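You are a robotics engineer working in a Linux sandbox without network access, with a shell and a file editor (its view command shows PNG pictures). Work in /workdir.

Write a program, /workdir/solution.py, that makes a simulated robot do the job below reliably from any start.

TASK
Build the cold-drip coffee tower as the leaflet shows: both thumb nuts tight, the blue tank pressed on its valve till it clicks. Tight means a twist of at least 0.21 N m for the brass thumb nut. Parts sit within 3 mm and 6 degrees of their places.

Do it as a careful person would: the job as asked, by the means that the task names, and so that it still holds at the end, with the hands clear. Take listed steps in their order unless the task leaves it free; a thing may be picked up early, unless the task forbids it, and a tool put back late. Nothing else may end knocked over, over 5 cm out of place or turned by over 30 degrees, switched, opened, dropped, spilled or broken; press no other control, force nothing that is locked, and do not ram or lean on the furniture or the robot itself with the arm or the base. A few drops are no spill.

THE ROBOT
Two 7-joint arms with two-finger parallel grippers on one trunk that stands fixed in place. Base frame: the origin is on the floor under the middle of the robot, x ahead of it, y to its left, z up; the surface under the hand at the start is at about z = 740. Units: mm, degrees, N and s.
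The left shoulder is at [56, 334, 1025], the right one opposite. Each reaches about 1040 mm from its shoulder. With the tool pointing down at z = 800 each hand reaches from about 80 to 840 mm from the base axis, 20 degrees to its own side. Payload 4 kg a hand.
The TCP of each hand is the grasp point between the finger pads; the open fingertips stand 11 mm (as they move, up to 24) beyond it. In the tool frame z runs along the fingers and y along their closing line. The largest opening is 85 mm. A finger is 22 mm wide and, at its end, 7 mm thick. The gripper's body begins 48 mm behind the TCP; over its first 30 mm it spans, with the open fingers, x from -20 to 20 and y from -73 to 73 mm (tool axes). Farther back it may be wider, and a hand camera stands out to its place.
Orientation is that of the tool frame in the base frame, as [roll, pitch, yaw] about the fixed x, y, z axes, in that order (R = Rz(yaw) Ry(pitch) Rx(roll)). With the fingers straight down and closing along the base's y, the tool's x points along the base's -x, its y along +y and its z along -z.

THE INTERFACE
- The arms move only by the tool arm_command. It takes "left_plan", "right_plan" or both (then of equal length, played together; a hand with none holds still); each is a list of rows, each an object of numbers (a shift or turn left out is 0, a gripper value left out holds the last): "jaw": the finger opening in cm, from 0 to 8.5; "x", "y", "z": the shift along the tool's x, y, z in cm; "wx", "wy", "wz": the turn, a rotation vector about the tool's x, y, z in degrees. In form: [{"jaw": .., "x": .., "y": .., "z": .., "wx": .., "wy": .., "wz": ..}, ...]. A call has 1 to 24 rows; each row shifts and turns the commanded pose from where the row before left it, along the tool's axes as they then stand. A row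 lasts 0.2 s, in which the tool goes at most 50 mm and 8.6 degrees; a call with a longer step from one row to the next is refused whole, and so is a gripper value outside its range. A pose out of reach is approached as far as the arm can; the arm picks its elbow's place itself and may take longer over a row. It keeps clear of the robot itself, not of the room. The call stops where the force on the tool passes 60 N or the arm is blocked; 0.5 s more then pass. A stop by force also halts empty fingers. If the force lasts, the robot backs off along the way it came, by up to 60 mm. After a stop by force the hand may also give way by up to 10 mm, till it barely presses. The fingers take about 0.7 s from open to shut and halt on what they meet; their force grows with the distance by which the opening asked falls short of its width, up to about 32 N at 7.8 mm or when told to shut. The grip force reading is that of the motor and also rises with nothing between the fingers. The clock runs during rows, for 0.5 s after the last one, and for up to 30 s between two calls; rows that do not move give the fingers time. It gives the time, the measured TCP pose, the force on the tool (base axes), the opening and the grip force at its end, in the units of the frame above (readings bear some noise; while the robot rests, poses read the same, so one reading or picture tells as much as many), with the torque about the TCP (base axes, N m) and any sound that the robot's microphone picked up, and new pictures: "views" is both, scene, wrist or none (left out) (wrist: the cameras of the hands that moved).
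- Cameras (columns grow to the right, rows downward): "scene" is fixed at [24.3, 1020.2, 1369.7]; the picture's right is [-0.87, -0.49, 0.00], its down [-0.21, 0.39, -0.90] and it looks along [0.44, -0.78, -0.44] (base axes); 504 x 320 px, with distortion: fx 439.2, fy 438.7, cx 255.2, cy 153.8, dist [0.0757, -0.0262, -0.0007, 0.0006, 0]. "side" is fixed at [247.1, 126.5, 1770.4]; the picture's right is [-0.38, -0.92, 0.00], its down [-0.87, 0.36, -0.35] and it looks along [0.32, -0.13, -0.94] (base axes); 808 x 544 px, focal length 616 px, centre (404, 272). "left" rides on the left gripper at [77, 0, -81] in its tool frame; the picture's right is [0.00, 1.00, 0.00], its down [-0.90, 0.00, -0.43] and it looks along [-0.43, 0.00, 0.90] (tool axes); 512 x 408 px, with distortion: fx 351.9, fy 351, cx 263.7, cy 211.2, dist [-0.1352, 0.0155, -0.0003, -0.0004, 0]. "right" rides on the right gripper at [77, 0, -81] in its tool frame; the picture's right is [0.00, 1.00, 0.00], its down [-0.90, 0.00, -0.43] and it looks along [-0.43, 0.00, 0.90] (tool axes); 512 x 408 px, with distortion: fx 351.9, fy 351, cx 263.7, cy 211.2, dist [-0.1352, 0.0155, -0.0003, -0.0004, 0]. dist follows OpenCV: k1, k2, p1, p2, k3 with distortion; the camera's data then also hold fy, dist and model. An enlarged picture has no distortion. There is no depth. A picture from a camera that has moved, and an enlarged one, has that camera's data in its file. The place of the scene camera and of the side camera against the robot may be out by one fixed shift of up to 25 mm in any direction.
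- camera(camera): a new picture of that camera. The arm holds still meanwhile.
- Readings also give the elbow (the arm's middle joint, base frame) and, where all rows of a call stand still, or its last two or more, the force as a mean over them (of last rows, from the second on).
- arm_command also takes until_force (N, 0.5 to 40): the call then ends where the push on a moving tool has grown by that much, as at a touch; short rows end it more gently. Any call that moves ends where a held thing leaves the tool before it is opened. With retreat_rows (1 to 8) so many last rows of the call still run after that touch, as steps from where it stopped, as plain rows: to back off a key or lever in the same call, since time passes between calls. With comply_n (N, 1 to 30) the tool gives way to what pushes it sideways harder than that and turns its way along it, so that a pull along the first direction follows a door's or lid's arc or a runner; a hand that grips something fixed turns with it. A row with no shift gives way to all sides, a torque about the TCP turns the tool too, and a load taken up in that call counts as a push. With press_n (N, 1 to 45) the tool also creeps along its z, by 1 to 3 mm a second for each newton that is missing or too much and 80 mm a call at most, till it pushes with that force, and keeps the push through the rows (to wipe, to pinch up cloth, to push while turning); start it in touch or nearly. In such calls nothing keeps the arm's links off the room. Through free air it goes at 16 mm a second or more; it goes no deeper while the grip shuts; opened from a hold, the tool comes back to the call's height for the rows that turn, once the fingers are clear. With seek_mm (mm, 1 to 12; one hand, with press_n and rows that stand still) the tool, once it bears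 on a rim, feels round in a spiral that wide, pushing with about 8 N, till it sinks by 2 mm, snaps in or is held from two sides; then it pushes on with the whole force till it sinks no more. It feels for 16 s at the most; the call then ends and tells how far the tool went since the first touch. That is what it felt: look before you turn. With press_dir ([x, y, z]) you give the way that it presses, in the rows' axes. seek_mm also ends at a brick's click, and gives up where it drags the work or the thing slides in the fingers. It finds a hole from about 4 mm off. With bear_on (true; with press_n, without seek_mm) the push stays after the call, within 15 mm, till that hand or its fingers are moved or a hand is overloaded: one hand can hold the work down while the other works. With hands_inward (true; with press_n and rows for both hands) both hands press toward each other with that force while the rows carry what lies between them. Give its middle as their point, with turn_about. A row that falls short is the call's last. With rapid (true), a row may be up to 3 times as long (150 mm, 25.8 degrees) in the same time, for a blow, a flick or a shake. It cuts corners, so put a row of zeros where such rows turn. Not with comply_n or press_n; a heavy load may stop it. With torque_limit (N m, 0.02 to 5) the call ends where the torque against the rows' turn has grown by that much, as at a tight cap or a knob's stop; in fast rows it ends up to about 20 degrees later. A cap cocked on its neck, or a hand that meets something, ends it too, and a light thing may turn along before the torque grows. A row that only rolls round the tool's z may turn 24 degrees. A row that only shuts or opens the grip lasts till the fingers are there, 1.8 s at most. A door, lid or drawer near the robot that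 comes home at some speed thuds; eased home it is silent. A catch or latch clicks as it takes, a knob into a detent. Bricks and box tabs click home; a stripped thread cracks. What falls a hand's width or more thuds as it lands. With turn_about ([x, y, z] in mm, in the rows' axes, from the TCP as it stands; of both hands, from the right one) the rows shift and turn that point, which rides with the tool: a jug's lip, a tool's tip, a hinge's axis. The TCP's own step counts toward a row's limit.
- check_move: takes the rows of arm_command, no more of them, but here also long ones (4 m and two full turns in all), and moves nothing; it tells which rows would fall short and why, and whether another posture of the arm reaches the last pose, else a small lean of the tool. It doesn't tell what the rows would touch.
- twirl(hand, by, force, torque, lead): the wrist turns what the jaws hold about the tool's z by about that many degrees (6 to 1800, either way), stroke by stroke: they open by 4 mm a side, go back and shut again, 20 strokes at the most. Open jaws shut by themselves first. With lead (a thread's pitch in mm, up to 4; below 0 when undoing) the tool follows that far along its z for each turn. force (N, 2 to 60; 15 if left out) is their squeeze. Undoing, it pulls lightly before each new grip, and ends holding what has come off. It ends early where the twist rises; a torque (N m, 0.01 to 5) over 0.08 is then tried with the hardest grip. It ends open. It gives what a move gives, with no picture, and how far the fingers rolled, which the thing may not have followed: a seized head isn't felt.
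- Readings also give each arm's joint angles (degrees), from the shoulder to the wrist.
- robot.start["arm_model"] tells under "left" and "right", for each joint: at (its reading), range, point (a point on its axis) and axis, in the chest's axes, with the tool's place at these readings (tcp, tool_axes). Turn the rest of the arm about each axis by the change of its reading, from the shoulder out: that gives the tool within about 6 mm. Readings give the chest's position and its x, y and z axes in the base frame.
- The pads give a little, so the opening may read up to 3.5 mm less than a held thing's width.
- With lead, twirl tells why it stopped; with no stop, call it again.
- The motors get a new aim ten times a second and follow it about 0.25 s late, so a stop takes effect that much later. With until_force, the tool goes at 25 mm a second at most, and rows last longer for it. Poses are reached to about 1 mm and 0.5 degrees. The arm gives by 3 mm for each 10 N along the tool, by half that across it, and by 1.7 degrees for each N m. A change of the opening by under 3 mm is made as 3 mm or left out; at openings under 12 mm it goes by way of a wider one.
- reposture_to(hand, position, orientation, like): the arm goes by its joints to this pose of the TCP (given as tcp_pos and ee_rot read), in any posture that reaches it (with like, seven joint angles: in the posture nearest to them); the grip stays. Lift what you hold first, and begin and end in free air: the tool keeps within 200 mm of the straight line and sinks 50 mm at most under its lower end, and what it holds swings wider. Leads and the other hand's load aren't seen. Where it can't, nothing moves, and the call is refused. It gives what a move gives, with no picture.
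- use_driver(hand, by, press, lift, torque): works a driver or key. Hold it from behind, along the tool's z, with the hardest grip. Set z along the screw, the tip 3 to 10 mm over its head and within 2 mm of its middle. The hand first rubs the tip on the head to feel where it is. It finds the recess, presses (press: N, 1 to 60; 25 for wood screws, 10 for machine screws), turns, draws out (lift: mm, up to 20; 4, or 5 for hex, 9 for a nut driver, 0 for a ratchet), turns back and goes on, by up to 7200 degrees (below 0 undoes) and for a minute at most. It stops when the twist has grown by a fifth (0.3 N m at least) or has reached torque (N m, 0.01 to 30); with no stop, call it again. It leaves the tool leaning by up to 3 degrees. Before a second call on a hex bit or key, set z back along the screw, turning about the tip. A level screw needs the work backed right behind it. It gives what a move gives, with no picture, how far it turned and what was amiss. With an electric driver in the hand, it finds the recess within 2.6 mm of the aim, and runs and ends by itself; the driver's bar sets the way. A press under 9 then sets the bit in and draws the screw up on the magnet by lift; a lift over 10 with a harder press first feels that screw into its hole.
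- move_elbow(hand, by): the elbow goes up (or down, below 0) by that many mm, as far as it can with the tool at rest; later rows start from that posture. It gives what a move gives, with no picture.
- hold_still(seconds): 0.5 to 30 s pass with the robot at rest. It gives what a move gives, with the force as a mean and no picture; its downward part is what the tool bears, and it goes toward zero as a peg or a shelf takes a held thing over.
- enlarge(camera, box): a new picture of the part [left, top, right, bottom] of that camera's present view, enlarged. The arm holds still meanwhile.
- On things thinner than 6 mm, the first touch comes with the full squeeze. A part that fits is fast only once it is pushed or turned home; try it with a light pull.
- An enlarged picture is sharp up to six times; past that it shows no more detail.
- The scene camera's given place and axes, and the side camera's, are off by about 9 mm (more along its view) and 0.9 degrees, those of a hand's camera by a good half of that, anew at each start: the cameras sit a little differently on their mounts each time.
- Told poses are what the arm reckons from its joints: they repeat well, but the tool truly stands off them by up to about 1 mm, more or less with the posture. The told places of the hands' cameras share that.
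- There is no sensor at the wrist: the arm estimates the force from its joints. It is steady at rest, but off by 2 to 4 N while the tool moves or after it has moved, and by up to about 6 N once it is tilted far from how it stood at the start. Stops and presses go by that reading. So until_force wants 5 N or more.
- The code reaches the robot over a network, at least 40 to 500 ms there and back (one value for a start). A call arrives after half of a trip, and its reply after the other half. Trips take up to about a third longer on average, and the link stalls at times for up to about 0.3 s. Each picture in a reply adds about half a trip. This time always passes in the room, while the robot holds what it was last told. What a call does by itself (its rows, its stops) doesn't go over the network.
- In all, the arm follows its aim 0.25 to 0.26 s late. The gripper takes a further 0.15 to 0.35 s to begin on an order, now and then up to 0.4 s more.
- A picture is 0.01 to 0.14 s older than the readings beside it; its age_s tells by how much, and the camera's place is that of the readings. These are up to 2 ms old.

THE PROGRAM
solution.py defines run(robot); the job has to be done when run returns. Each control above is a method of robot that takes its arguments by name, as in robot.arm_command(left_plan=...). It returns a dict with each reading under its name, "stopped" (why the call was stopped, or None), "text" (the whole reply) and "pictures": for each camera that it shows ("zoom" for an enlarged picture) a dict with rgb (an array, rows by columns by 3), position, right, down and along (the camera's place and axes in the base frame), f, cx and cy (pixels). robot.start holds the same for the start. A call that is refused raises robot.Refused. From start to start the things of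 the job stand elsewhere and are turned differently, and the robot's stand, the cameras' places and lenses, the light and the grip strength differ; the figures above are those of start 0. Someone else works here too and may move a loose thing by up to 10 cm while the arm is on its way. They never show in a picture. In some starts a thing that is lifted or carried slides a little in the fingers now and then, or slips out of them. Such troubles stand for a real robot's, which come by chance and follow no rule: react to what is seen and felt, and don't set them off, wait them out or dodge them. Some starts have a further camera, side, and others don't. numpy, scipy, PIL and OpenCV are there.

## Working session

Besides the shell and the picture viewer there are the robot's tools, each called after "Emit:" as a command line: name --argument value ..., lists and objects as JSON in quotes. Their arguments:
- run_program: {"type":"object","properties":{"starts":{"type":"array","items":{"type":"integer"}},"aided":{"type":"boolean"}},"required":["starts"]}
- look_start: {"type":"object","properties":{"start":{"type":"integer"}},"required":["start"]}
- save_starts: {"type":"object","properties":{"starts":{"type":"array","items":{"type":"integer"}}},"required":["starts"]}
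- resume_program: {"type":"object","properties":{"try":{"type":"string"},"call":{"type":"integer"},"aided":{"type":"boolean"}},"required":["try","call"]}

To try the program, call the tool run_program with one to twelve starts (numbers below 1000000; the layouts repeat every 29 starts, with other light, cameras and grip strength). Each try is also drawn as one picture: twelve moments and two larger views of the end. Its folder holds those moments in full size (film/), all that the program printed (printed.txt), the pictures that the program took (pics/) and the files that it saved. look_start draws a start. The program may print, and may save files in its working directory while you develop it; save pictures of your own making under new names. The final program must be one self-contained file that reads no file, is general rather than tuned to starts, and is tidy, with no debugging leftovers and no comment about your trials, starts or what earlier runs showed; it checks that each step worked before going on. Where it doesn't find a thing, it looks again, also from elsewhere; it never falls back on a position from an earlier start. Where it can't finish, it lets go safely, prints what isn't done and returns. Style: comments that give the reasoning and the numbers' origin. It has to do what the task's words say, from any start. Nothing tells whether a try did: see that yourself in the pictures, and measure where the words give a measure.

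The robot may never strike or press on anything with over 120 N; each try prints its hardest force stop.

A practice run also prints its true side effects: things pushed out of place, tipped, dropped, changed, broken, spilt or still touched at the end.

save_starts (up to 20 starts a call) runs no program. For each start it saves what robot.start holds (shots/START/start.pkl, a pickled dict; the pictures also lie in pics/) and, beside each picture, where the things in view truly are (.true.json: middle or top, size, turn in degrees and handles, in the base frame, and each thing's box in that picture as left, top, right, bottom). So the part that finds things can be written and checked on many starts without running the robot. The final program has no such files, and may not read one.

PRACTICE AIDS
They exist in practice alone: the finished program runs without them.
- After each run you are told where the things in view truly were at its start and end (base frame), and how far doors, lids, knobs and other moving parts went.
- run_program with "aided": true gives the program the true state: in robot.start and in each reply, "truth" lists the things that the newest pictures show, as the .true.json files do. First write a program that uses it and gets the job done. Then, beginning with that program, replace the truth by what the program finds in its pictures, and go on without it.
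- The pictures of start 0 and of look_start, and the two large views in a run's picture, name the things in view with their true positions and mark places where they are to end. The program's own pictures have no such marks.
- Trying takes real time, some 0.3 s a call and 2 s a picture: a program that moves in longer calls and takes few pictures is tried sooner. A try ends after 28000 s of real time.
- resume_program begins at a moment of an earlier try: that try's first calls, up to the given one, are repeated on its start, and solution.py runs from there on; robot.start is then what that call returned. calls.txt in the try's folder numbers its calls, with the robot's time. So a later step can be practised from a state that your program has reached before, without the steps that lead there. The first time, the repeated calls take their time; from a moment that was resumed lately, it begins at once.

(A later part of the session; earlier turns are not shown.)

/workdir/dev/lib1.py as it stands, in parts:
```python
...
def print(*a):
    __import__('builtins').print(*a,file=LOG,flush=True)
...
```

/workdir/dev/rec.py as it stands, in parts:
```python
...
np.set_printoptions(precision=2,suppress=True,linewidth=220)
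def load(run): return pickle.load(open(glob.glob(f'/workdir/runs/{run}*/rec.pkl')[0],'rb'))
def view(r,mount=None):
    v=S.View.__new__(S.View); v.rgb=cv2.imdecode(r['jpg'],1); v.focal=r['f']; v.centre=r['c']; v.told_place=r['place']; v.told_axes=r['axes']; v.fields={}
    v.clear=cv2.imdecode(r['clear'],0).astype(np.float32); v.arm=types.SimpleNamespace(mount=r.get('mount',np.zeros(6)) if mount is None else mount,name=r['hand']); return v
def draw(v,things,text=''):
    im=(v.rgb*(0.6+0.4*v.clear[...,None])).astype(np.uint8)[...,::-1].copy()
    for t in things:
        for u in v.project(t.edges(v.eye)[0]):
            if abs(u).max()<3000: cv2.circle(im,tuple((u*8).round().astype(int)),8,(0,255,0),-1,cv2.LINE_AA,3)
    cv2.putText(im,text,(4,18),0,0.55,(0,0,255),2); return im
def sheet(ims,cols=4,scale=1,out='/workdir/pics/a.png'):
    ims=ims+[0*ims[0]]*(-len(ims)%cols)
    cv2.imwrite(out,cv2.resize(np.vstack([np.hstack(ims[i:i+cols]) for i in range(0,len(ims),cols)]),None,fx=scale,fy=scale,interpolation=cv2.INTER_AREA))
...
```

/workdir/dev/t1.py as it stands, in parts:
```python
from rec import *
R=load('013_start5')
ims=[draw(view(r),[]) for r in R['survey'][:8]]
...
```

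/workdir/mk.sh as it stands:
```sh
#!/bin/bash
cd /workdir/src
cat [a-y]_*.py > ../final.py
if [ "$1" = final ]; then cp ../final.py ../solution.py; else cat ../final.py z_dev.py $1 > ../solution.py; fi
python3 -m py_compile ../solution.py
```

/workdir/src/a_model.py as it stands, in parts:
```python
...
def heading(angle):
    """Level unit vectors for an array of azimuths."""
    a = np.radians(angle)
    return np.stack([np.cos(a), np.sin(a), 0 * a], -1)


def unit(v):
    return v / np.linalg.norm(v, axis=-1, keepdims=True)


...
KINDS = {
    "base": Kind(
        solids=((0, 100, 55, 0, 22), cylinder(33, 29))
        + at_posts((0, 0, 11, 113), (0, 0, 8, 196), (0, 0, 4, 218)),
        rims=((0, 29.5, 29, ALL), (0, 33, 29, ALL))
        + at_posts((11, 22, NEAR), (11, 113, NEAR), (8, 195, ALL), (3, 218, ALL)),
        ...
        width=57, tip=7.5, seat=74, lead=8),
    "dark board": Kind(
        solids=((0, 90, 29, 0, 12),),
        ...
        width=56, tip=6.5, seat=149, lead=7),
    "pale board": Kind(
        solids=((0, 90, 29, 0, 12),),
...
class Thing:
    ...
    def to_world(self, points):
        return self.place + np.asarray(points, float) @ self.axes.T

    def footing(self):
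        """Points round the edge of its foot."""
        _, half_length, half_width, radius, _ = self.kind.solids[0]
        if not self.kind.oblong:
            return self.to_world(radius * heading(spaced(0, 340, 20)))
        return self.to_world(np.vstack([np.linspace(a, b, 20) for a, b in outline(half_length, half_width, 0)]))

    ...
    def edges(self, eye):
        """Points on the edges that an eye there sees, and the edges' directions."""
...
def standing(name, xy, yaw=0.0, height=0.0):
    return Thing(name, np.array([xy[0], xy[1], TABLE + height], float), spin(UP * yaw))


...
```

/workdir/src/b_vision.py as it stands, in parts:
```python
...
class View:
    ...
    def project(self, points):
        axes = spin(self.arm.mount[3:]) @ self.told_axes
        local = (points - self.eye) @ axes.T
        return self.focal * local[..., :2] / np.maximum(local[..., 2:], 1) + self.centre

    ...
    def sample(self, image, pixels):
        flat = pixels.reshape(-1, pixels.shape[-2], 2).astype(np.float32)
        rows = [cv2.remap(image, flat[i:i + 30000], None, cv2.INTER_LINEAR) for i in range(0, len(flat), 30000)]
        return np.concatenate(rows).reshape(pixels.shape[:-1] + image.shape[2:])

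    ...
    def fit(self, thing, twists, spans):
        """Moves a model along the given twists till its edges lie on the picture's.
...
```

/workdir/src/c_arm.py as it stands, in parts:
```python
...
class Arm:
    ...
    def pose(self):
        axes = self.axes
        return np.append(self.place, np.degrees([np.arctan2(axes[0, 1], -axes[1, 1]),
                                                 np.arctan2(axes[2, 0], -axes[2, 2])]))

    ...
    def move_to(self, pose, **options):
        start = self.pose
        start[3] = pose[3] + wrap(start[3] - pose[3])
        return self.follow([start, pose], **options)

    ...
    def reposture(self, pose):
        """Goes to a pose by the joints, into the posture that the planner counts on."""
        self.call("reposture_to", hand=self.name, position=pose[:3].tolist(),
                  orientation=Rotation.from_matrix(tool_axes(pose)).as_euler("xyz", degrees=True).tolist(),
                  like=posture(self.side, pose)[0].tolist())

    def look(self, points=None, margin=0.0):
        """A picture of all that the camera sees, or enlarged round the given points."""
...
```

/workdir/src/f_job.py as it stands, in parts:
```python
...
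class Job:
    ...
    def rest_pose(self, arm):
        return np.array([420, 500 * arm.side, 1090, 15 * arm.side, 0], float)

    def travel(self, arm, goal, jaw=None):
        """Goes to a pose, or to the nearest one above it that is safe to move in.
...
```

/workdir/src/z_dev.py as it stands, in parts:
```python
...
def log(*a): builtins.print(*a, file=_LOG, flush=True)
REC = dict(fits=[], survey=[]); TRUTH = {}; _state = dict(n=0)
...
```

View /workdir/pics/a.png

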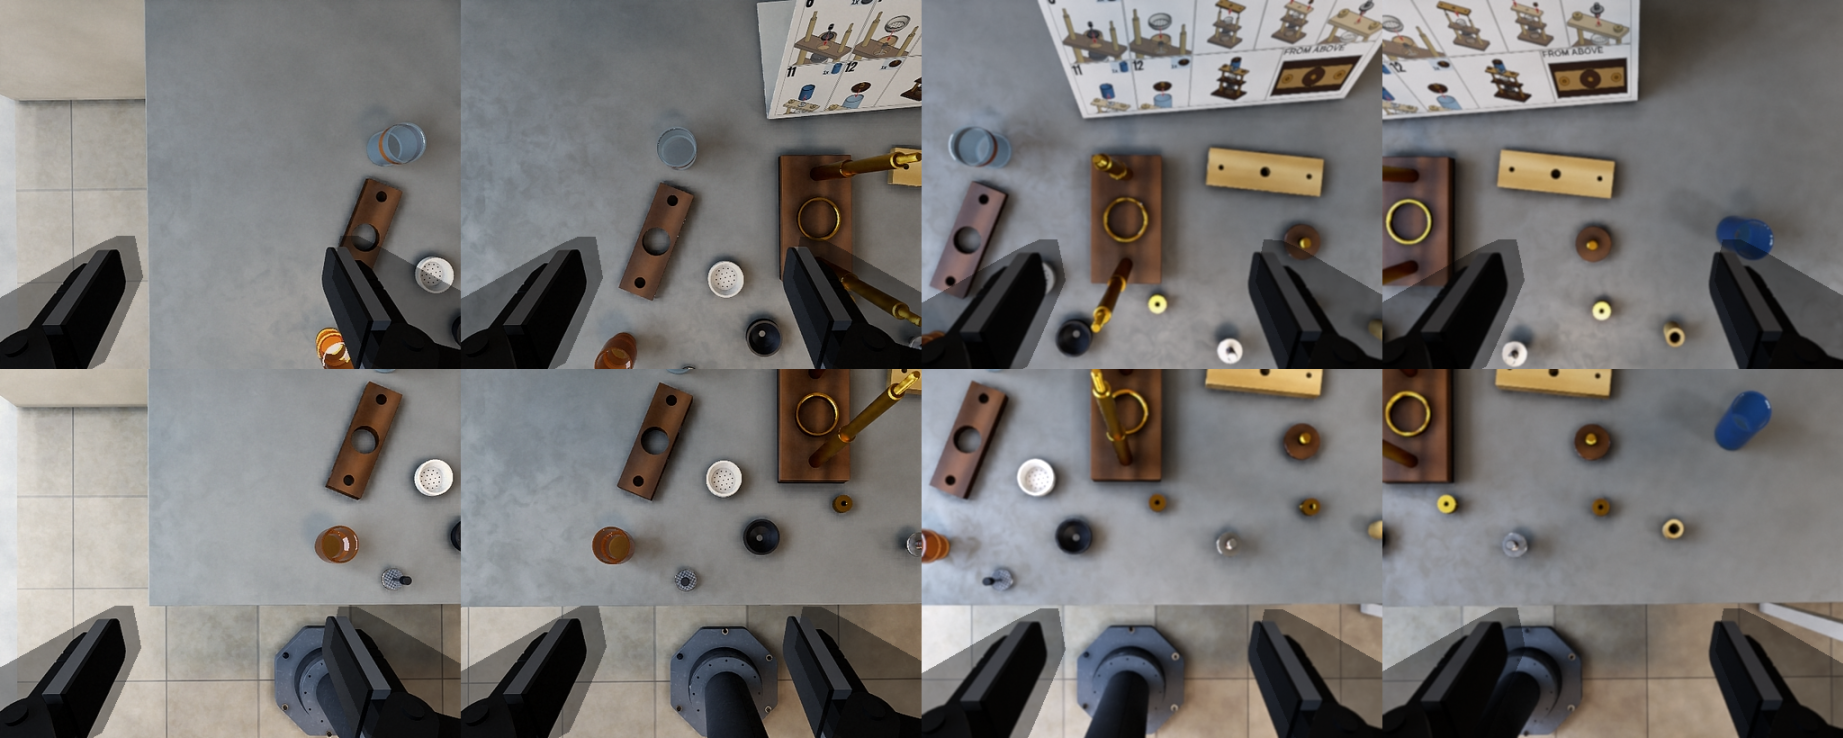

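```bash
cd /workdir && cat > dev/x_survey.py <<'E'

def _build(self):
    for arm in self.arms:
        arm.move_to(np.r_[400, 400 * arm.side, 1130, arm.pose[3:]])
    for arm in self.arms:
        arm.reposture(self.rest_pose(arm))
    for arm in self.arms:
        for x, y, z in ((465, 400, 1080), (735, 400, 1080), (735, 130, 1080), (465, 130, 1080), (600, 0, 1080), (600, 265, 1080)):
            self.travel(arm, np.array([x, y * arm.side, z, 0, 25.5]))
            v = arm.look()
            REC['survey'].append(dict(jpg=cv2.imencode('.png', v.rgb)[1], f=v.focal, c=v.centre, place=v.told_place, axes=v.told_axes, hand=arm.name, clear=cv2.imencode('.png', v.clear.astype(np.uint8))[1], mount=arm.mount.copy(), truth=pickle.loads(pickle.dumps(TRUTH))))
    REC['truth'] = pickle.loads(pickle.dumps(TRUTH))
Job.build = _build
E
./mk.sh ../dev/x_survey.py
```

```text
(no output)
```

Emit:
run_program --starts '[1,2,4,6,8,9,10,12,13,14,15,16]' --aided true

```text
start 1: the program ran to its end; ended at 67 s after 29 calls; force stops 0; side effects: none; picture: runs/014_start1/film.png
truly, at the start (base frame, mm): tower base middle [685.0, -262.0, 849.0], turned 96.0 degrees; clear carafe middle [801.0, 9.0, 770.0], turned 87.0 degrees; black funnel middle [465.0, 48.0, 748.0], turned 38.0 degrees; dark shelf board middle [734.0, 131.0, 746.0], turned -161.0 degrees; amber grounds cup middle [556.0, 310.0, 767.0], turned 171.0 degrees; mesh filter middle [705.0, 296.0, 761.0], turned -161.0 degrees; white drip spreader middle [571.0, 142.0, 747.0], turned 41.0 degrees; pale shelf board middle [613.0, -501.0, 746.0], turned -3.0 degrees; steel drip valve middle [567.0, -394.0, 761.0], turned -153.0 degrees; wooden tank lid middle [716.0, -66.0, 752.0], turned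 -101.0 degrees; brass thumb nut middle [598.0, -62.0, 747.0], turned -24.0 degrees; brass thumb nut middle [520.0, -97.0, 747.0], turned -78.0 degrees; blue water tank middle [519.0, -300.0, 773.0], turned -140.0 degrees
truly, at the end (base frame, mm): tower base middle [685.0, -262.0, 849.0], turned 96.0 degrees; clear carafe middle [801.0, 9.0, 770.0], turned 87.0 degrees; black funnel middle [465.0, 48.0, 748.0], turned 38.0 degrees; dark shelf board middle [734.0, 131.0, 746.0], turned -161.0 degrees; amber grounds cup middle [556.0, 310.0, 767.0], turned 171.0 degrees; mesh filter middle [705.0, 296.0, 761.0], turned -161.0 degrees; white drip spreader middle [571.0, 142.0, 747.0], turned 41.0 degrees; pale shelf board middle [613.0, -501.0, 746.0], turned -3.0 degrees; steel drip valve middle [567.0, -394.0, 761.0], turned -153.0 degrees; wooden tank lid middle [716.0, -66.0, 752.0], turned -101.0 degrees; brass thumb nut middle [598.0, -62.0, 747.0], turned -24.0 degrees; brass thumb nut middle [520.0, -97.0, 747.0], turned -78.0 degrees; blue water tank middle [519.0, -300.0, 773.0], turned -140.0 degrees

start 2: the program ran to its end; ended at 60 s after 29 calls; force stops 0; side effects: none; picture: runs/014_start2/film.png
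truly, at the start (base frame, mm): tower base middle [562.0, -55.0, 849.0], turned -178.0 degrees; clear carafe middle [612.0, 89.0, 770.0], turned -109.0 degrees; black funnel middle [438.0, 160.0, 748.0], turned -136.0 degrees; dark shelf board middle [441.0, 350.0, 746.0], turned -55.0 degrees; amber grounds cup middle [736.0, 33.0, 767.0], turned 9.0 degrees; mesh filter middle [672.0, 412.0, 761.0], turned -87.0 degrees; white drip spreader middle [740.0, 234.0, 747.0], turned 143.0 degrees; pale shelf board middle [561.0, -243.0, 746.0], turned -94.0 degrees; steel drip valve middle [651.0, -344.0, 761.0], turned 80.0 degrees; wooden tank lid middle [733.0, -68.0, 752.0], turned -115.0 degrees; brass thumb nut middle [747.0, -283.0, 747.0], turned -55.0 degrees; brass thumb nut middle [394.0, -105.0, 747.0], turned 145.0 degrees; blue water tank middle [674.0, -226.0, 773.0], turned 0.0 degrees
truly, at the end (base frame, mm): tower base middle [562.0, -55.0, 849.0], turned -178.0 degrees; clear carafe middle [612.0, 89.0, 770.0], turned -109.0 degrees; black funnel middle [438.0, 160.0, 748.0], turned -136.0 degrees; dark shelf board middle [441.0, 350.0, 746.0], turned -55.0 degrees; amber grounds cup middle [736.0, 33.0, 767.0], turned 9.0 degrees; mesh filter middle [672.0, 412.0, 761.0], turned -87.0 degrees; white drip spreader middle [740.0, 234.0, 747.0], turned 143.0 degrees; pale shelf board middle [561.0, -243.0, 746.0], turned -94.0 degrees; steel drip valve middle [651.0, -344.0, 761.0], turned 80.0 degrees; wooden tank lid middle [733.0, -68.0, 752.0], turned -115.0 degrees; brass thumb nut middle [747.0, -283.0, 747.0], turned -55.0 degrees; brass thumb nut middle [394.0, -105.0, 747.0], turned 145.0 degrees; blue water tank middle [674.0, -226.0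, 773.0], turned 0.0 degrees; leaflet middle [902.0, -113.0, 873.0], turned -85.0 degrees

start 4: the program ran to its end; ended at 63 s after 29 calls; force stops 0; side effects: none; picture: runs/014_start4/film.png
truly, at the start (base frame, mm): tower base middle [520.0, -47.0, 849.0], turned -71.0 degrees; clear carafe middle [586.0, 114.0, 770.0], turned 2.0 degrees; black funnel middle [796.0, 382.0, 748.0], turned 123.0 degrees; dark shelf board middle [547.0, 285.0, 746.0], turned 66.0 degrees; amber grounds cup middle [703.0, 89.0, 767.0], turned -38.0 degrees; mesh filter middle [676.0, -52.0, 761.0], turned -156.0 degrees; white drip spreader middle [719.0, 200.0, 747.0], turned 30.0 degrees; pale shelf board middle [702.0, -317.0, 746.0], turned -94.0 degrees; steel drip valve middle [594.0, -344.0, 761.0], turned 45.0 degrees; wooden tank lid middle [460.0, -237.0, 752.0], turned -52.0 degrees; brass thumb nut middle [470.0, -346.0, 747.0], turned -7.0 degrees; brass thumb nut middle [421.0, -366.0, 747.0], turned -7.0 degrees; blue water tank middle [657.0, -169.0, 773.0], turned 172.0 degrees
truly, at the end (base frame, mm): tower base middle [520.0, -47.0, 849.0], turned -71.0 degrees; clear carafe middle [586.0, 114.0, 770.0], turned 2.0 degrees; black funnel middle [796.0, 382.0, 748.0], turned 123.0 degrees; dark shelf board middle [547.0, 285.0, 746.0], turned 66.0 degrees; amber grounds cup middle [703.0, 89.0, 767.0], turned -38.0 degrees; mesh filter middle [676.0, -52.0, 761.0], turned -156.0 degrees; white drip spreader middle [719.0, 200.0, 747.0], turned 30.0 degrees; pale shelf board middle [702.0, -317.0, 746.0], turned -94.0 degrees; steel drip valve middle [594.0, -344.0, 761.0], turned 45.0 degrees; wooden tank lid middle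 [460.0, -237.0, 752.0], turned -52.0 degrees; brass thumb nut middle [470.0, -346.0, 747.0], turned -7.0 degrees; brass thumb nut middle [421.0, -366.0, 747.0], turned -7.0 degrees; blue water tank middle [657.0, -169.0, 773.0], turned 172.0 degrees

start 6: the program ran to its end; ended at 55 s after 29 calls; force stops 0; side effects: none; picture: runs/014_start6/film.png
truly, at the start (base frame, mm): tower base middle [648.0, -9.0, 849.0], turned -152.0 degrees; clear carafe middle [487.0, 72.0, 770.0], turned -180.0 degrees; black funnel middle [471.0, 247.0, 748.0], turned 84.0 degrees; dark shelf board middle [572.0, 210.0, 746.0], turned -101.0 degrees; amber grounds cup middle [405.0, 60.0, 767.0], turned 96.0 degrees; mesh filter middle [701.0, 210.0, 761.0], turned -84.0 degrees; white drip spreader middle [713.0, 294.0, 747.0], turned -145.0 degrees; pale shelf board middle [548.0, -226.0, 746.0], turned -146.0 degrees; steel drip valve middle [632.0, -353.0, 761.0], turned -74.0 degrees; wooden tank lid middle [472.0, -83.0, 752.0], turned -75.0 degrees; brass thumb nut middle [391.0, -5.0, 747.0], turned -75.0 degrees; brass thumb nut middle [378.0, -78.0, 747.0], turned 99.0 degrees; blue water tank middle [460.0, -373.0, 773.0], turned -121.0 degrees
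truly, at the end (base frame, mm): tower base middle [648.0, -9.0, 849.0], turned -152.0 degrees; clear carafe middle [487.0, 72.0, 770.0], turned -180.0 degrees; black funnel middle [471.0, 247.0, 748.0], turned 84.0 degrees; dark shelf board middle [572.0, 210.0, 746.0], turned -101.0 degrees; amber grounds cup middle [405.0, 60.0, 767.0], turned 96.0 degrees; mesh filter middle [701.0, 210.0, 761.0], turned -84.0 degrees; white drip spreader middle [713.0, 294.0, 747.0], turned -145.0 degrees; pale shelf board middle [548.0, -226.0, 746.0], turned -146.0 degrees; steel drip valve middle [632.0, -353.0, 761.0], turned -74.0 degrees; wooden tank lid middle [472.0, -83.0, 752.0], turned -75.0 degrees; brass thumb nut middle [391.0, -5.0, 747.0], turned -75.0 degrees; brass thumb nut middle [378.0, -78.0, 747.0], turned 99.0 degrees; blue water tank middle [460.0, -373.0, 773.0], turned -121.0 degrees; leaflet middle [912.0, -65.0, 873.0], turned -95.0 degrees

start 8: the program ran to its end; ended at 63 s after 29 calls; force stops 0; side effects: none; picture: runs/014_start8/film.png
truly, at the start (base frame, mm): tower base middle [592.0, -21.0, 849.0], turned -93.0 degrees; clear carafe middle [498.0, 334.0, 770.0], turned 152.0 degrees; black funnel middle [514.0, 156.0, 748.0], turned 164.0 degrees; dark shelf board middle [621.0, 199.0, 746.0], turned -98.0 degrees; amber grounds cup middle [716.0, -152.0, 767.0], turned -63.0 degrees; mesh filter middle [716.0, 257.0, 761.0], turned -130.0 degrees; white drip spreader middle [670.0, 379.0, 747.0], turned 179.0 degrees; pale shelf board middle [557.0, -268.0, 746.0], turned -122.0 degrees; steel drip valve middle [442.0, -237.0, 761.0], turned 120.0 degrees; wooden tank lid middle [728.0, -291.0, 752.0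], turned -67.0 degrees; brass thumb nut middle [477.0, -94.0, 747.0], turned -2.0 degrees; brass thumb nut middle [691.0, -19.0, 747.0], turned 59.0 degrees; blue water tank middle [732.0, 49.0, 773.0], turned 87.0 degrees
truly, at the end (base frame, mm): tower base middle [592.0, -21.0, 849.0], turned -93.0 degrees; clear carafe middle [498.0, 334.0, 770.0], turned 152.0 degrees; black funnel middle [514.0, 156.0, 748.0], turned 164.0 degrees; dark shelf board middle [621.0, 199.0, 746.0], turned -98.0 degrees; amber grounds cup middle [716.0, -152.0, 767.0], turned -63.0 degrees; mesh filter middle [716.0, 257.0, 761.0], turned -130.0 degrees; white drip spreader middle [670.0, 379.0, 747.0], turned 179.0 degrees; pale shelf board middle [557.0, -268.0, 746.0], turned -122.0 degrees; steel drip valve middle [442.0, -237.0, 761.0], turned 120.0 degrees; wooden tank lid middle [728.0, -291.0, 752.0], turned -67.0 degrees; brass thumb nut middle [477.0, -94.0, 747.0], turned -2.0 degrees; brass thumb nut middle [691.0, -19.0, 747.0], turned 59.0 degrees; blue water tank middle [732.0, 49.0, 773.0], turned 87.0 degrees

start 9: the program ran to its end; ended at 62 s after 29 calls; force stops 0; side effects: none; picture: runs/014_start9/film.png
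truly, at the start (base frame, mm): tower base middle [617.0, -44.0, 849.0], turned 10.0 degrees; clear carafe middle [427.0, 61.0, 770.0], turned -87.0 degrees; black funnel middle [728.0, 458.0, 748.0], turned -112.0 degrees; dark shelf board middle [552.0, 423.0, 746.0], turned 105.0 degrees; amber grounds cup middle [675.0, 284.0, 767.0], turned -27.0 degrees; mesh filter middle [749.0, 136.0, 761.0], turned 150.0 degrees; white drip spreader middle [553.0, 104.0, 747.0], turned -149.0 degrees; pale shelf board middle [735.0, -210.0, 746.0], turned -166.0 degrees; steel drip valve middle [388.0, -336.0, 761.0], turned -128.0 degrees; wooden tank lid middle [656.0, -397.0, 752.0], turned 2.0 degrees; brass thumb nut middle [455.0, -27.0, 747.0], turned -40.0 degrees; brass thumb nut middle [468.0, -229.0, 747.0], turned 77.0 degrees; blue water tank middle [538.0, -422.0, 773.0], turned -134.0 degrees
truly, at the end (base frame, mm): tower base middle [617.0, -44.0, 849.0], turned 10.0 degrees; clear carafe middle [427.0, 61.0, 770.0], turned -87.0 degrees; black funnel middle [728.0, 458.0, 748.0], turned -112.0 degrees; dark shelf board middle [552.0, 423.0, 746.0], turned 105.0 degrees; amber grounds cup middle [675.0, 284.0, 767.0], turned -27.0 degrees; mesh filter middle [749.0, 136.0, 761.0], turned 150.0 degrees; white drip spreader middle [553.0, 104.0, 747.0], turned -149.0 degrees; pale shelf board middle [735.0, -210.0, 746.0], turned -166.0 degrees; steel drip valve middle [388.0, -336.0, 761.0], turned -128.0 degrees; wooden tank lid middle [656.0, -397.0, 752.0], turned 2.0 degrees; brass thumb nut middle [455.0, -27.0, 747.0], turned -40.0 degrees; brass thumb nut middle [468.0, -229.0, 747.0], turned 77.0 degrees; blue water tank middle [538.0, -422.0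, 773.0], turned -134.0 degrees

start 10: the program ran to its end; ended at 54 s after 29 calls; force stops 0; side effects: none; picture: runs/014_start10/film.png
truly, at the start (base frame, mm): tower base middle [593.0, -240.0, 849.0], turned 12.0 degrees; clear carafe middle [411.0, -209.0, 770.0], turned -174.0 degrees; black funnel middle [437.0, 176.0, 748.0], turned -118.0 degrees; dark shelf board middle [583.0, 90.0, 746.0], turned 84.0 degrees; amber grounds cup middle [402.0, -61.0, 767.0], turned -24.0 degrees; mesh filter middle [719.0, 381.0, 761.0], turned -115.0 degrees; white drip spreader middle [533.0, 322.0, 747.0], turned -146.0 degrees; pale shelf board middle [537.0, -421.0, 746.0], turned -138.0 degrees; steel drip valve middle [400.0, -310.0, 761.0], turned -103.0 degrees; wooden tank lid middle [675.0, 30.0, 752.0], turned -85.0 degrees; brass thumb nut middle [529.0, -109.0, 747.0], turned 164.0 degrees; brass thumb nut middle [707.0, -380.0, 747.0], turned -109.0 degrees; blue water tank middle [698.0, 122.0, 773.0], turned -142.0 degrees
truly, at the end (base frame, mm): tower base middle [593.0, -240.0, 849.0], turned 12.0 degrees; clear carafe middle [411.0, -209.0, 770.0], turned -174.0 degrees; black funnel middle [437.0, 176.0, 748.0], turned -118.0 degrees; dark shelf board middle [583.0, 90.0, 746.0], turned 84.0 degrees; amber grounds cup middle [402.0, -61.0, 767.0], turned -24.0 degrees; mesh filter middle [719.0, 381.0, 761.0], turned -115.0 degrees; white drip spreader middle [533.0, 322.0, 747.0], turned -146.0 degrees; pale shelf board middle [537.0, -421.0, 746.0], turned -138.0 degrees; steel drip valve middle [400.0, -310.0, 761.0], turned -103.0 degrees; wooden tank lid middle [675.0, 30.0, 752.0], turned -85.0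 degrees; brass thumb nut middle [529.0, -109.0, 747.0], turned 164.0 degrees; brass thumb nut middle [707.0, -380.0, 747.0], turned -109.0 degrees; blue water tank middle [698.0, 122.0, 773.0], turned -142.0 degrees

start 12: the program ran to its end; ended at 56 s after 29 calls; force stops 0; side effects: none; picture: runs/014_start12/film.png
truly, at the start (base frame, mm): tower base middle [564.0, -34.0, 849.0], turned -174.0 degrees; clear carafe middle [529.0, 193.0, 770.0], turned -166.0 degrees; black funnel middle [418.0, 157.0, 748.0], turned -89.0 degrees; dark shelf board middle [514.0, 287.0, 746.0], turned 2.0 degrees; amber grounds cup middle [615.0, 124.0, 767.0], turned -9.0 degrees; mesh filter middle [809.0, 300.0, 761.0], turned 44.0 degrees; white drip spreader middle [769.0, 390.0, 747.0], turned 4.0 degrees; pale shelf board middle [527.0, -279.0, 746.0], turned 100.0 degrees; steel drip valve middle [431.0, -168.0, 761.0], turned -55.0 degrees; wooden tank lid middle [415.0, -306.0, 752.0], turned -143.0 degrees; brass thumb nut middle [425.0, 79.0, 747.0], turned 24.0 degrees; brass thumb nut middle [393.0, -35.0, 747.0], turned 141.0 degrees; blue water tank middle [660.0, -164.0, 773.0], turned 26.0 degrees
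truly, at the end (base frame, mm): tower base middle [564.0, -34.0, 849.0], turned -174.0 degrees; clear carafe middle [529.0, 193.0, 770.0], turned -166.0 degrees; black funnel middle [418.0, 157.0, 748.0], turned -89.0 degrees; dark shelf board middle [514.0, 287.0, 746.0], turned 2.0 degrees; amber grounds cup middle [615.0, 124.0, 767.0], turned -9.0 degrees; mesh filter middle [809.0, 300.0, 761.0], turned 44.0 degrees; white drip spreader middle [769.0, 390.0, 747.0], turned 4.0 degrees; pale shelf board middle [527.0, -279.0, 746.0], turned 100.0 degrees; steel drip valve middle [431.0, -168.0, 761.0], turned -55.0 degrees; wooden tank lid middle [415.0, -306.0, 752.0], turned -143.0 degrees; brass thumb nut middle [425.0, 79.0, 747.0], turned 24.0 degrees; brass thumb nut middle [393.0, -35.0, 747.0], turned 141.0 degrees; blue water tank middle [660.0, -164.0, 773.0], turned 26.0 degrees

start 13: the program ran to its end; ended at 54 s after 29 calls; force stops 0; side effects: none; picture: runs/014_start13/film.png
truly, at the start (base frame, mm): tower base middle [635.0, 8.0, 849.0], turned -90.0 degrees; clear carafe middle [474.0, 146.0, 770.0], turned 36.0 degrees; black funnel middle [757.0, 281.0, 748.0], turned 176.0 degrees; dark shelf board middle [576.0, 242.0, 746.0], turned -97.0 degrees; amber grounds cup middle [506.0, 55.0, 767.0], turned -7.0 degrees; mesh filter middle [680.0, 245.0, 761.0], turned 59.0 degrees; white drip spreader middle [793.0, 49.0, 747.0], turned 45.0 degrees; pale shelf board middle [657.0, -412.0, 746.0], turned 129.0 degrees; steel drip valve middle [680.0, -201.0, 761.0], turned 46.0 degrees; wooden tank lid middle [514.0, -267.0, 752.0], turned 80.0 degrees; brass thumb nut middle [499.0, -192.0, 747.0],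 turned -39.0 degrees; brass thumb nut middle [732.0, -108.0, 747.0], turned -135.0 degrees; blue water tank middle [490.0, -31.0, 773.0], turned 19.0 degrees
truly, at the end (base frame, mm): tower base middle [635.0, 8.0, 849.0], turned -90.0 degrees; clear carafe middle [474.0, 146.0, 770.0], turned 36.0 degrees; black funnel middle [757.0, 281.0, 748.0], turned 176.0 degrees; dark shelf board middle [576.0, 242.0, 746.0], turned -97.0 degrees; amber grounds cup middle [506.0, 55.0, 767.0], turned -7.0 degrees; mesh filter middle [680.0, 245.0, 761.0], turned 59.0 degrees; white drip spreader middle [793.0, 49.0, 747.0], turned 45.0 degrees; pale shelf board middle [657.0, -412.0, 746.0], turned 129.0 degrees; steel drip valve middle [680.0, -201.0, 761.0], turned 46.0 degrees; wooden tank lid middle [514.0, -267.0, 752.0], turned 80.0 degrees; brass thumb nut middle [499.0, -192.0, 747.0], turned -39.0 degrees; brass thumb nut middle [732.0, -108.0, 747.0], turned -135.0 degrees; blue water tank middle [490.0, -31.0, 773.0], turned 19.0 degrees

start 14: the program ran to its end; ended at 62 s after 29 calls; force stops 0; side effects: none; picture: runs/014_start14/film.png
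truly, at the start (base frame, mm): tower base middle [633.0, -43.0, 849.0], turned -101.0 degrees; clear carafe middle [771.0, -125.0, 770.0], turned 162.0 degrees; black funnel middle [497.0, 9.0, 748.0], turned -87.0 degrees; dark shelf board middle [546.0, 189.0, 746.0], turned 122.0 degrees; amber grounds cup middle [765.0, 60.0, 767.0], turned -157.0 degrees; mesh filter middle [930.0, 144.0, 761.0], turned -95.0 degrees; white drip spreader middle [702.0, 240.0, 747.0], turned -154.0 degrees; pale shelf board middle [643.0, -286.0, 746.0], turned -89.0 degrees; steel drip valve middle [731.0, -423.0, 761.0], turned 162.0 degrees; wooden tank lid middle [553.0, -207.0, 752.0], turned -138.0 degrees; brass thumb nut middle [409.0, -104.0, 747.0], turned 167.0 degrees; brass thumb nut middle [444.0, -287.0, 747.0], turned -128.0 degrees; blue water tank middle [755.0, -284.0, 773.0], turned 109.0 degrees
truly, at the end (base frame, mm): tower base middle [633.0, -43.0, 849.0], turned -101.0 degrees; clear carafe middle [771.0, -125.0, 770.0], turned 162.0 degrees; black funnel middle [497.0, 9.0, 748.0], turned -87.0 degrees; dark shelf board middle [546.0, 189.0, 746.0], turned 122.0 degrees; amber grounds cup middle [765.0, 60.0, 767.0], turned -157.0 degrees; mesh filter middle [930.0, 144.0, 761.0], turned -95.0 degrees; white drip spreader middle [702.0, 240.0, 747.0], turned -154.0 degrees; pale shelf board middle [643.0, -286.0, 746.0], turned -89.0 degrees; steel drip valve middle [731.0, -423.0, 761.0], turned 162.0 degrees; wooden tank lid middle [553.0, -207.0, 752.0], turned -138.0 degrees; brass thumb nut middle [409.0, -104.0, 747.0], turned 167.0 degrees; brass thumb nut middle [444.0, -287.0, 747.0], turned -128.0 degrees; blue water tank middle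 [755.0, -284.0, 773.0], turned 109.0 degrees

start 15: the program ran to its end; ended at 56 s after 29 calls; force stops 0; side effects: none; picture: runs/014_start15/film.png
truly, at the start (base frame, mm): tower base middle [595.0, -107.0, 849.0], turned 85.0 degrees; clear carafe middle [739.0, -46.0, 770.0], turned -82.0 degrees; black funnel middle [443.0, 114.0, 748.0], turned 114.0 degrees; dark shelf board middle [594.0, 128.0, 746.0], turned -94.0 degrees; amber grounds cup middle [712.0, 64.0, 767.0], turned -84.0 degrees; mesh filter middle [521.0, 95.0, 761.0], turned 93.0 degrees; white drip spreader middle [742.0, 205.0, 747.0], turned 164.0 degrees; pale shelf board middle [455.0, -148.0, 746.0], turned 77.0 degrees; steel drip valve middle [750.0, -411.0, 761.0], turned -159.0 degrees; wooden tank lid middle [524.0, -319.0, 752.0], turned -135.0 degrees; brass thumb nut middle [708.0, -206.0, 747.0], turned -73.0 degrees; brass thumb nut middle [667.0, -435.0, 747.0], turned -98.0 degrees; blue water tank middle [538.0, -525.0, 773.0], turned 156.0 degrees
truly, at the end (base frame, mm): tower base middle [595.0, -107.0, 849.0], turned 85.0 degrees; clear carafe middle [739.0, -46.0, 770.0], turned -82.0 degrees; black funnel middle [443.0, 114.0, 748.0], turned 114.0 degrees; dark shelf board middle [594.0, 128.0, 746.0], turned -94.0 degrees; amber grounds cup middle [712.0, 64.0, 767.0], turned -84.0 degrees; mesh filter middle [521.0, 95.0, 761.0], turned 93.0 degrees; white drip spreader middle [742.0, 205.0, 747.0], turned 164.0 degrees; pale shelf board middle [455.0, -148.0, 746.0], turned 77.0 degrees; steel drip valve middle [750.0, -411.0, 761.0], turned -159.0 degrees; wooden tank lid middle [524.0, -319.0, 752.0], turned -135.0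 degrees; brass thumb nut middle [708.0, -206.0, 747.0], turned -73.0 degrees; brass thumb nut middle [667.0, -435.0, 747.0], turned -98.0 degrees; blue water tank middle [538.0, -525.0, 773.0], turned 156.0 degrees

start 16: the program ran to its end; ended at 55 s after 29 calls; force stops 0; side effects: none; picture: runs/014_start16/film.png
truly, at the start (base frame, mm): tower base middle [412.0, -13.0, 849.0], turned 103.0 degrees; clear carafe middle [426.0, 211.0, 770.0], turned 149.0 degrees; black funnel middle [569.0, 443.0, 748.0], turned -15.0 degrees; dark shelf board middle [527.0, 237.0, 746.0], turned -84.0 degrees; amber grounds cup middle [632.0, 239.0, 767.0], turned -108.0 degrees; mesh filter middle [757.0, 452.0, 761.0], turned -90.0 degrees; white drip spreader middle [822.0, 275.0, 747.0], turned 61.0 degrees; pale shelf board middle [546.0, -93.0, 746.0], turned 97.0 degrees; steel drip valve middle [521.0, -335.0, 761.0], turned 13.0 degrees; wooden tank lid middle [638.0, 74.0, 752.0], turned 103.0 degrees; brass thumb nut middle [674.0, -130.0, 747.0], turned 73.0 degrees; brass thumb nut middle [594.0, -301.0, 747.0], turned 150.0 degrees; blue water tank middle [543.0, 85.0, 773.0], turned -22.0 degrees
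truly, at the end (base frame, mm): tower base middle [412.0, -13.0, 849.0], turned 103.0 degrees; clear carafe middle [426.0, 211.0, 770.0], turned 149.0 degrees; black funnel middle [569.0, 443.0, 748.0], turned -15.0 degrees; dark shelf board middle [527.0, 237.0, 746.0], turned -84.0 degrees; amber grounds cup middle [632.0, 239.0, 767.0], turned -108.0 degrees; mesh filter middle [757.0, 452.0, 761.0], turned -90.0 degrees; white drip spreader middle [822.0, 275.0, 747.0], turned 61.0 degrees; pale shelf board middle [546.0, -93.0, 746.0], turned 97.0 degrees; steel drip valve middle [521.0, -335.0, 761.0], turned 13.0 degrees; wooden tank lid middle [638.0, 74.0, 752.0], turned 103.0 degrees; brass thumb nut middle [674.0, -130.0, 747.0], turned 73.0 degrees; brass thumb nut middle [594.0, -301.0, 747.0], turned 150.0 degrees; blue water tank middle [543.0, 85.0, 773.0], turned -22.0 degrees; leaflet middle [840.0, -36.0, 873.0], turned -89.0 degrees
```

```bash
cd /workdir && cat > dev/t2.py <<'E'
from rec import *
runs=sorted(glob.glob('/workdir/runs/014_*'))+['/workdir/runs/'+r for r in ('013_start0','013_start3','013_start5','013_start11','012_start7')]
FACE={'base':((0,20,22),(0,44,22)),'carafe':((0,14,3),),'funnel':((0,14,6),),'dark board':((-42,12,12),(42,12,12)),'cup':((0,14,22),),'filter':((0,13,3),),'spreader':((0,21,10),),'pale board':((-42,12,12),(42,12,12)),'nut':((0,9.5,14),),'valve':((0,13,26),),'tank':((0,14,33),),'lid':((0,19,12),)}
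def tint(v,t):
    P=np.vstack([[x,0,z]+r*S.heading(np.arange(0,360,15)) for x,r,z in FACE[t.name]])
    out=t.footing()-t.place; Q=t.place+out+22*S.unit(out)
    res=[]
    for pts in (t.to_world(P),Q):
        u=v.project(pts); ok=v.sample(v.clear,u)>0.99
        if ok.mean()<0.6: return None
        res.append(np.median(np.log(v.sample(v.rgb,u)[ok]+12.0),0))
    d=res[0]-res[1]; return np.array([d[1],d[0]-d[1],d[2]-d[1]])
st={}
for run in runs:
    R=pickle.load(open(run+'/rec.pkl','rb')); V=[view(r) for r in R['survey'][:12]]
    for n,ts in R['truth'].items():
        if n not in FACE: continue
        for t in ts:
            th=S.standing(n,t['centre'],t['yaw'] if S.KINDS[n].oblong else 0)
            for v in V:
                if v.sample(v.clear,v.project(th.edges(v.eye)[0])).mean()<0.7: continue
                f,m=v.fit(th,S.SLIDE,[12,12]); c=tint(v,f)
                if c is not None: st.setdefault(n,[]).append(np.r_[m,c,(f.place-th.place)[:2]])
for n,a in st.items():
    a=np.array(a); print(f'{n:11s}',len(a),*[np.percentile(a[:,i],[5,50,95]) for i in range(4)],np.percentile(np.hypot(a[:,4],a[:,5]),[50,95]))
E
cd dev && time python3 t2.py
```

```text
base        64 [0.87 1.14 1.65] [-0.96 -0.81 -0.65] [0.29 0.39 0.44] [-0.45 -0.33 -0.15] [5.27 9.57]
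carafe      68 [0.93 1.09 1.27] [-0.31 -0.16 -0.02] [-0.13 -0.06 -0.01] [-0.03  0.04  0.1 ] [ 5.28 10.41]
funnel      79 [0.78 1.23 1.51] [-1.89 -1.64 -1.34] [-0.06  0.01  0.1 ] [-0.02  0.07  0.13] [ 5.32 12.87]
dark board  85 [1.31 1.92 2.24] [-0.68 -0.49 -0.24] [0.23 0.35 0.45] [-0.49 -0.3  -0.08] [ 5.19 11.58]
cup         98 [0.6  0.96 1.12] [-1.13 -0.84 -0.23] [0.41 0.53 0.71] [-0.96 -0.78 -0.58] [ 5.95 12.39]
filter      96 [1.04 1.32 1.61] [-0.29 -0.2   0.03] [-0.06 -0.03 -0.01] [0.05 0.09 0.11] [ 5.25 10.78]
spreader    103 [1.17 1.4  1.62] [0.18 0.32 0.39] [0.02 0.04 0.06] [-0.05 -0.03 -0.01] [ 5.37 11.92]
pale board  67 [1.78 2.33 2.73] [0.37 0.45 0.61] [0.07 0.13 0.18] [-0.42 -0.35 -0.26] [ 6.21 12.16]
valve       66 [0.62 0.91 1.43] [-0.36 -0.01  0.63] [-0.01  0.05  0.1 ] [-0.12 -0.07  0.03] [ 5.62 10.13]
lid         88 [0.85 1.33 1.62] [-0.99 -0.79 -0.49] [0.25 0.4  0.49] [-0.54 -0.34 -0.11] [ 5.66 11.56]
nut         157 [1.12 1.64 1.94] [-0.72 -0.13  0.6 ] [0.02 0.36 0.46] [-1.58 -1.37 -0.5 ] [5.6  9.98]
tank        80 [1.09 1.29 1.49] [-0.85 -0.61 -0.37] [-0.69 -0.51 -0.38] [0.3  0.38 0.61] [ 5.03 10.23]
real	0m9.579s
user	0m9.658s
sys	0m0.120s
```

```bash
cd /workdir && cat > dev/t3.py <<'E'
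from rec import *
ims=[]
for run,idx in (('014_start16',(2,8)),('014_start6',(2,8)),('014_start2',(2,7))):
    R=load(run); t=R['truth']['leaflet'][0]; yaw=t['yaw']+90
    for i in idx:
        v=view(R['survey'][i]); th=S.standing('leaflet',np.array(t['centre'])-96.5*S.heading(yaw),yaw)
        im=draw(v,[])
        for a,b in (((0,-210,0),(0,210,0)),((0,-210,0),(134,-210,265)),((0,210,0),(134,210,265)),((0,210,0),(193,210,0)),((0,-210,0),(193,-210,0))):
            for u in v.project(th.to_world(np.linspace(a,b,30))): cv2.circle(im,tuple(u.round().astype(int)),1,(0,255,0),-1)
        ims.append(im)
sheet(ims,3,1)
E
cd dev && python3 t3.py
```

```text
(no output)
```

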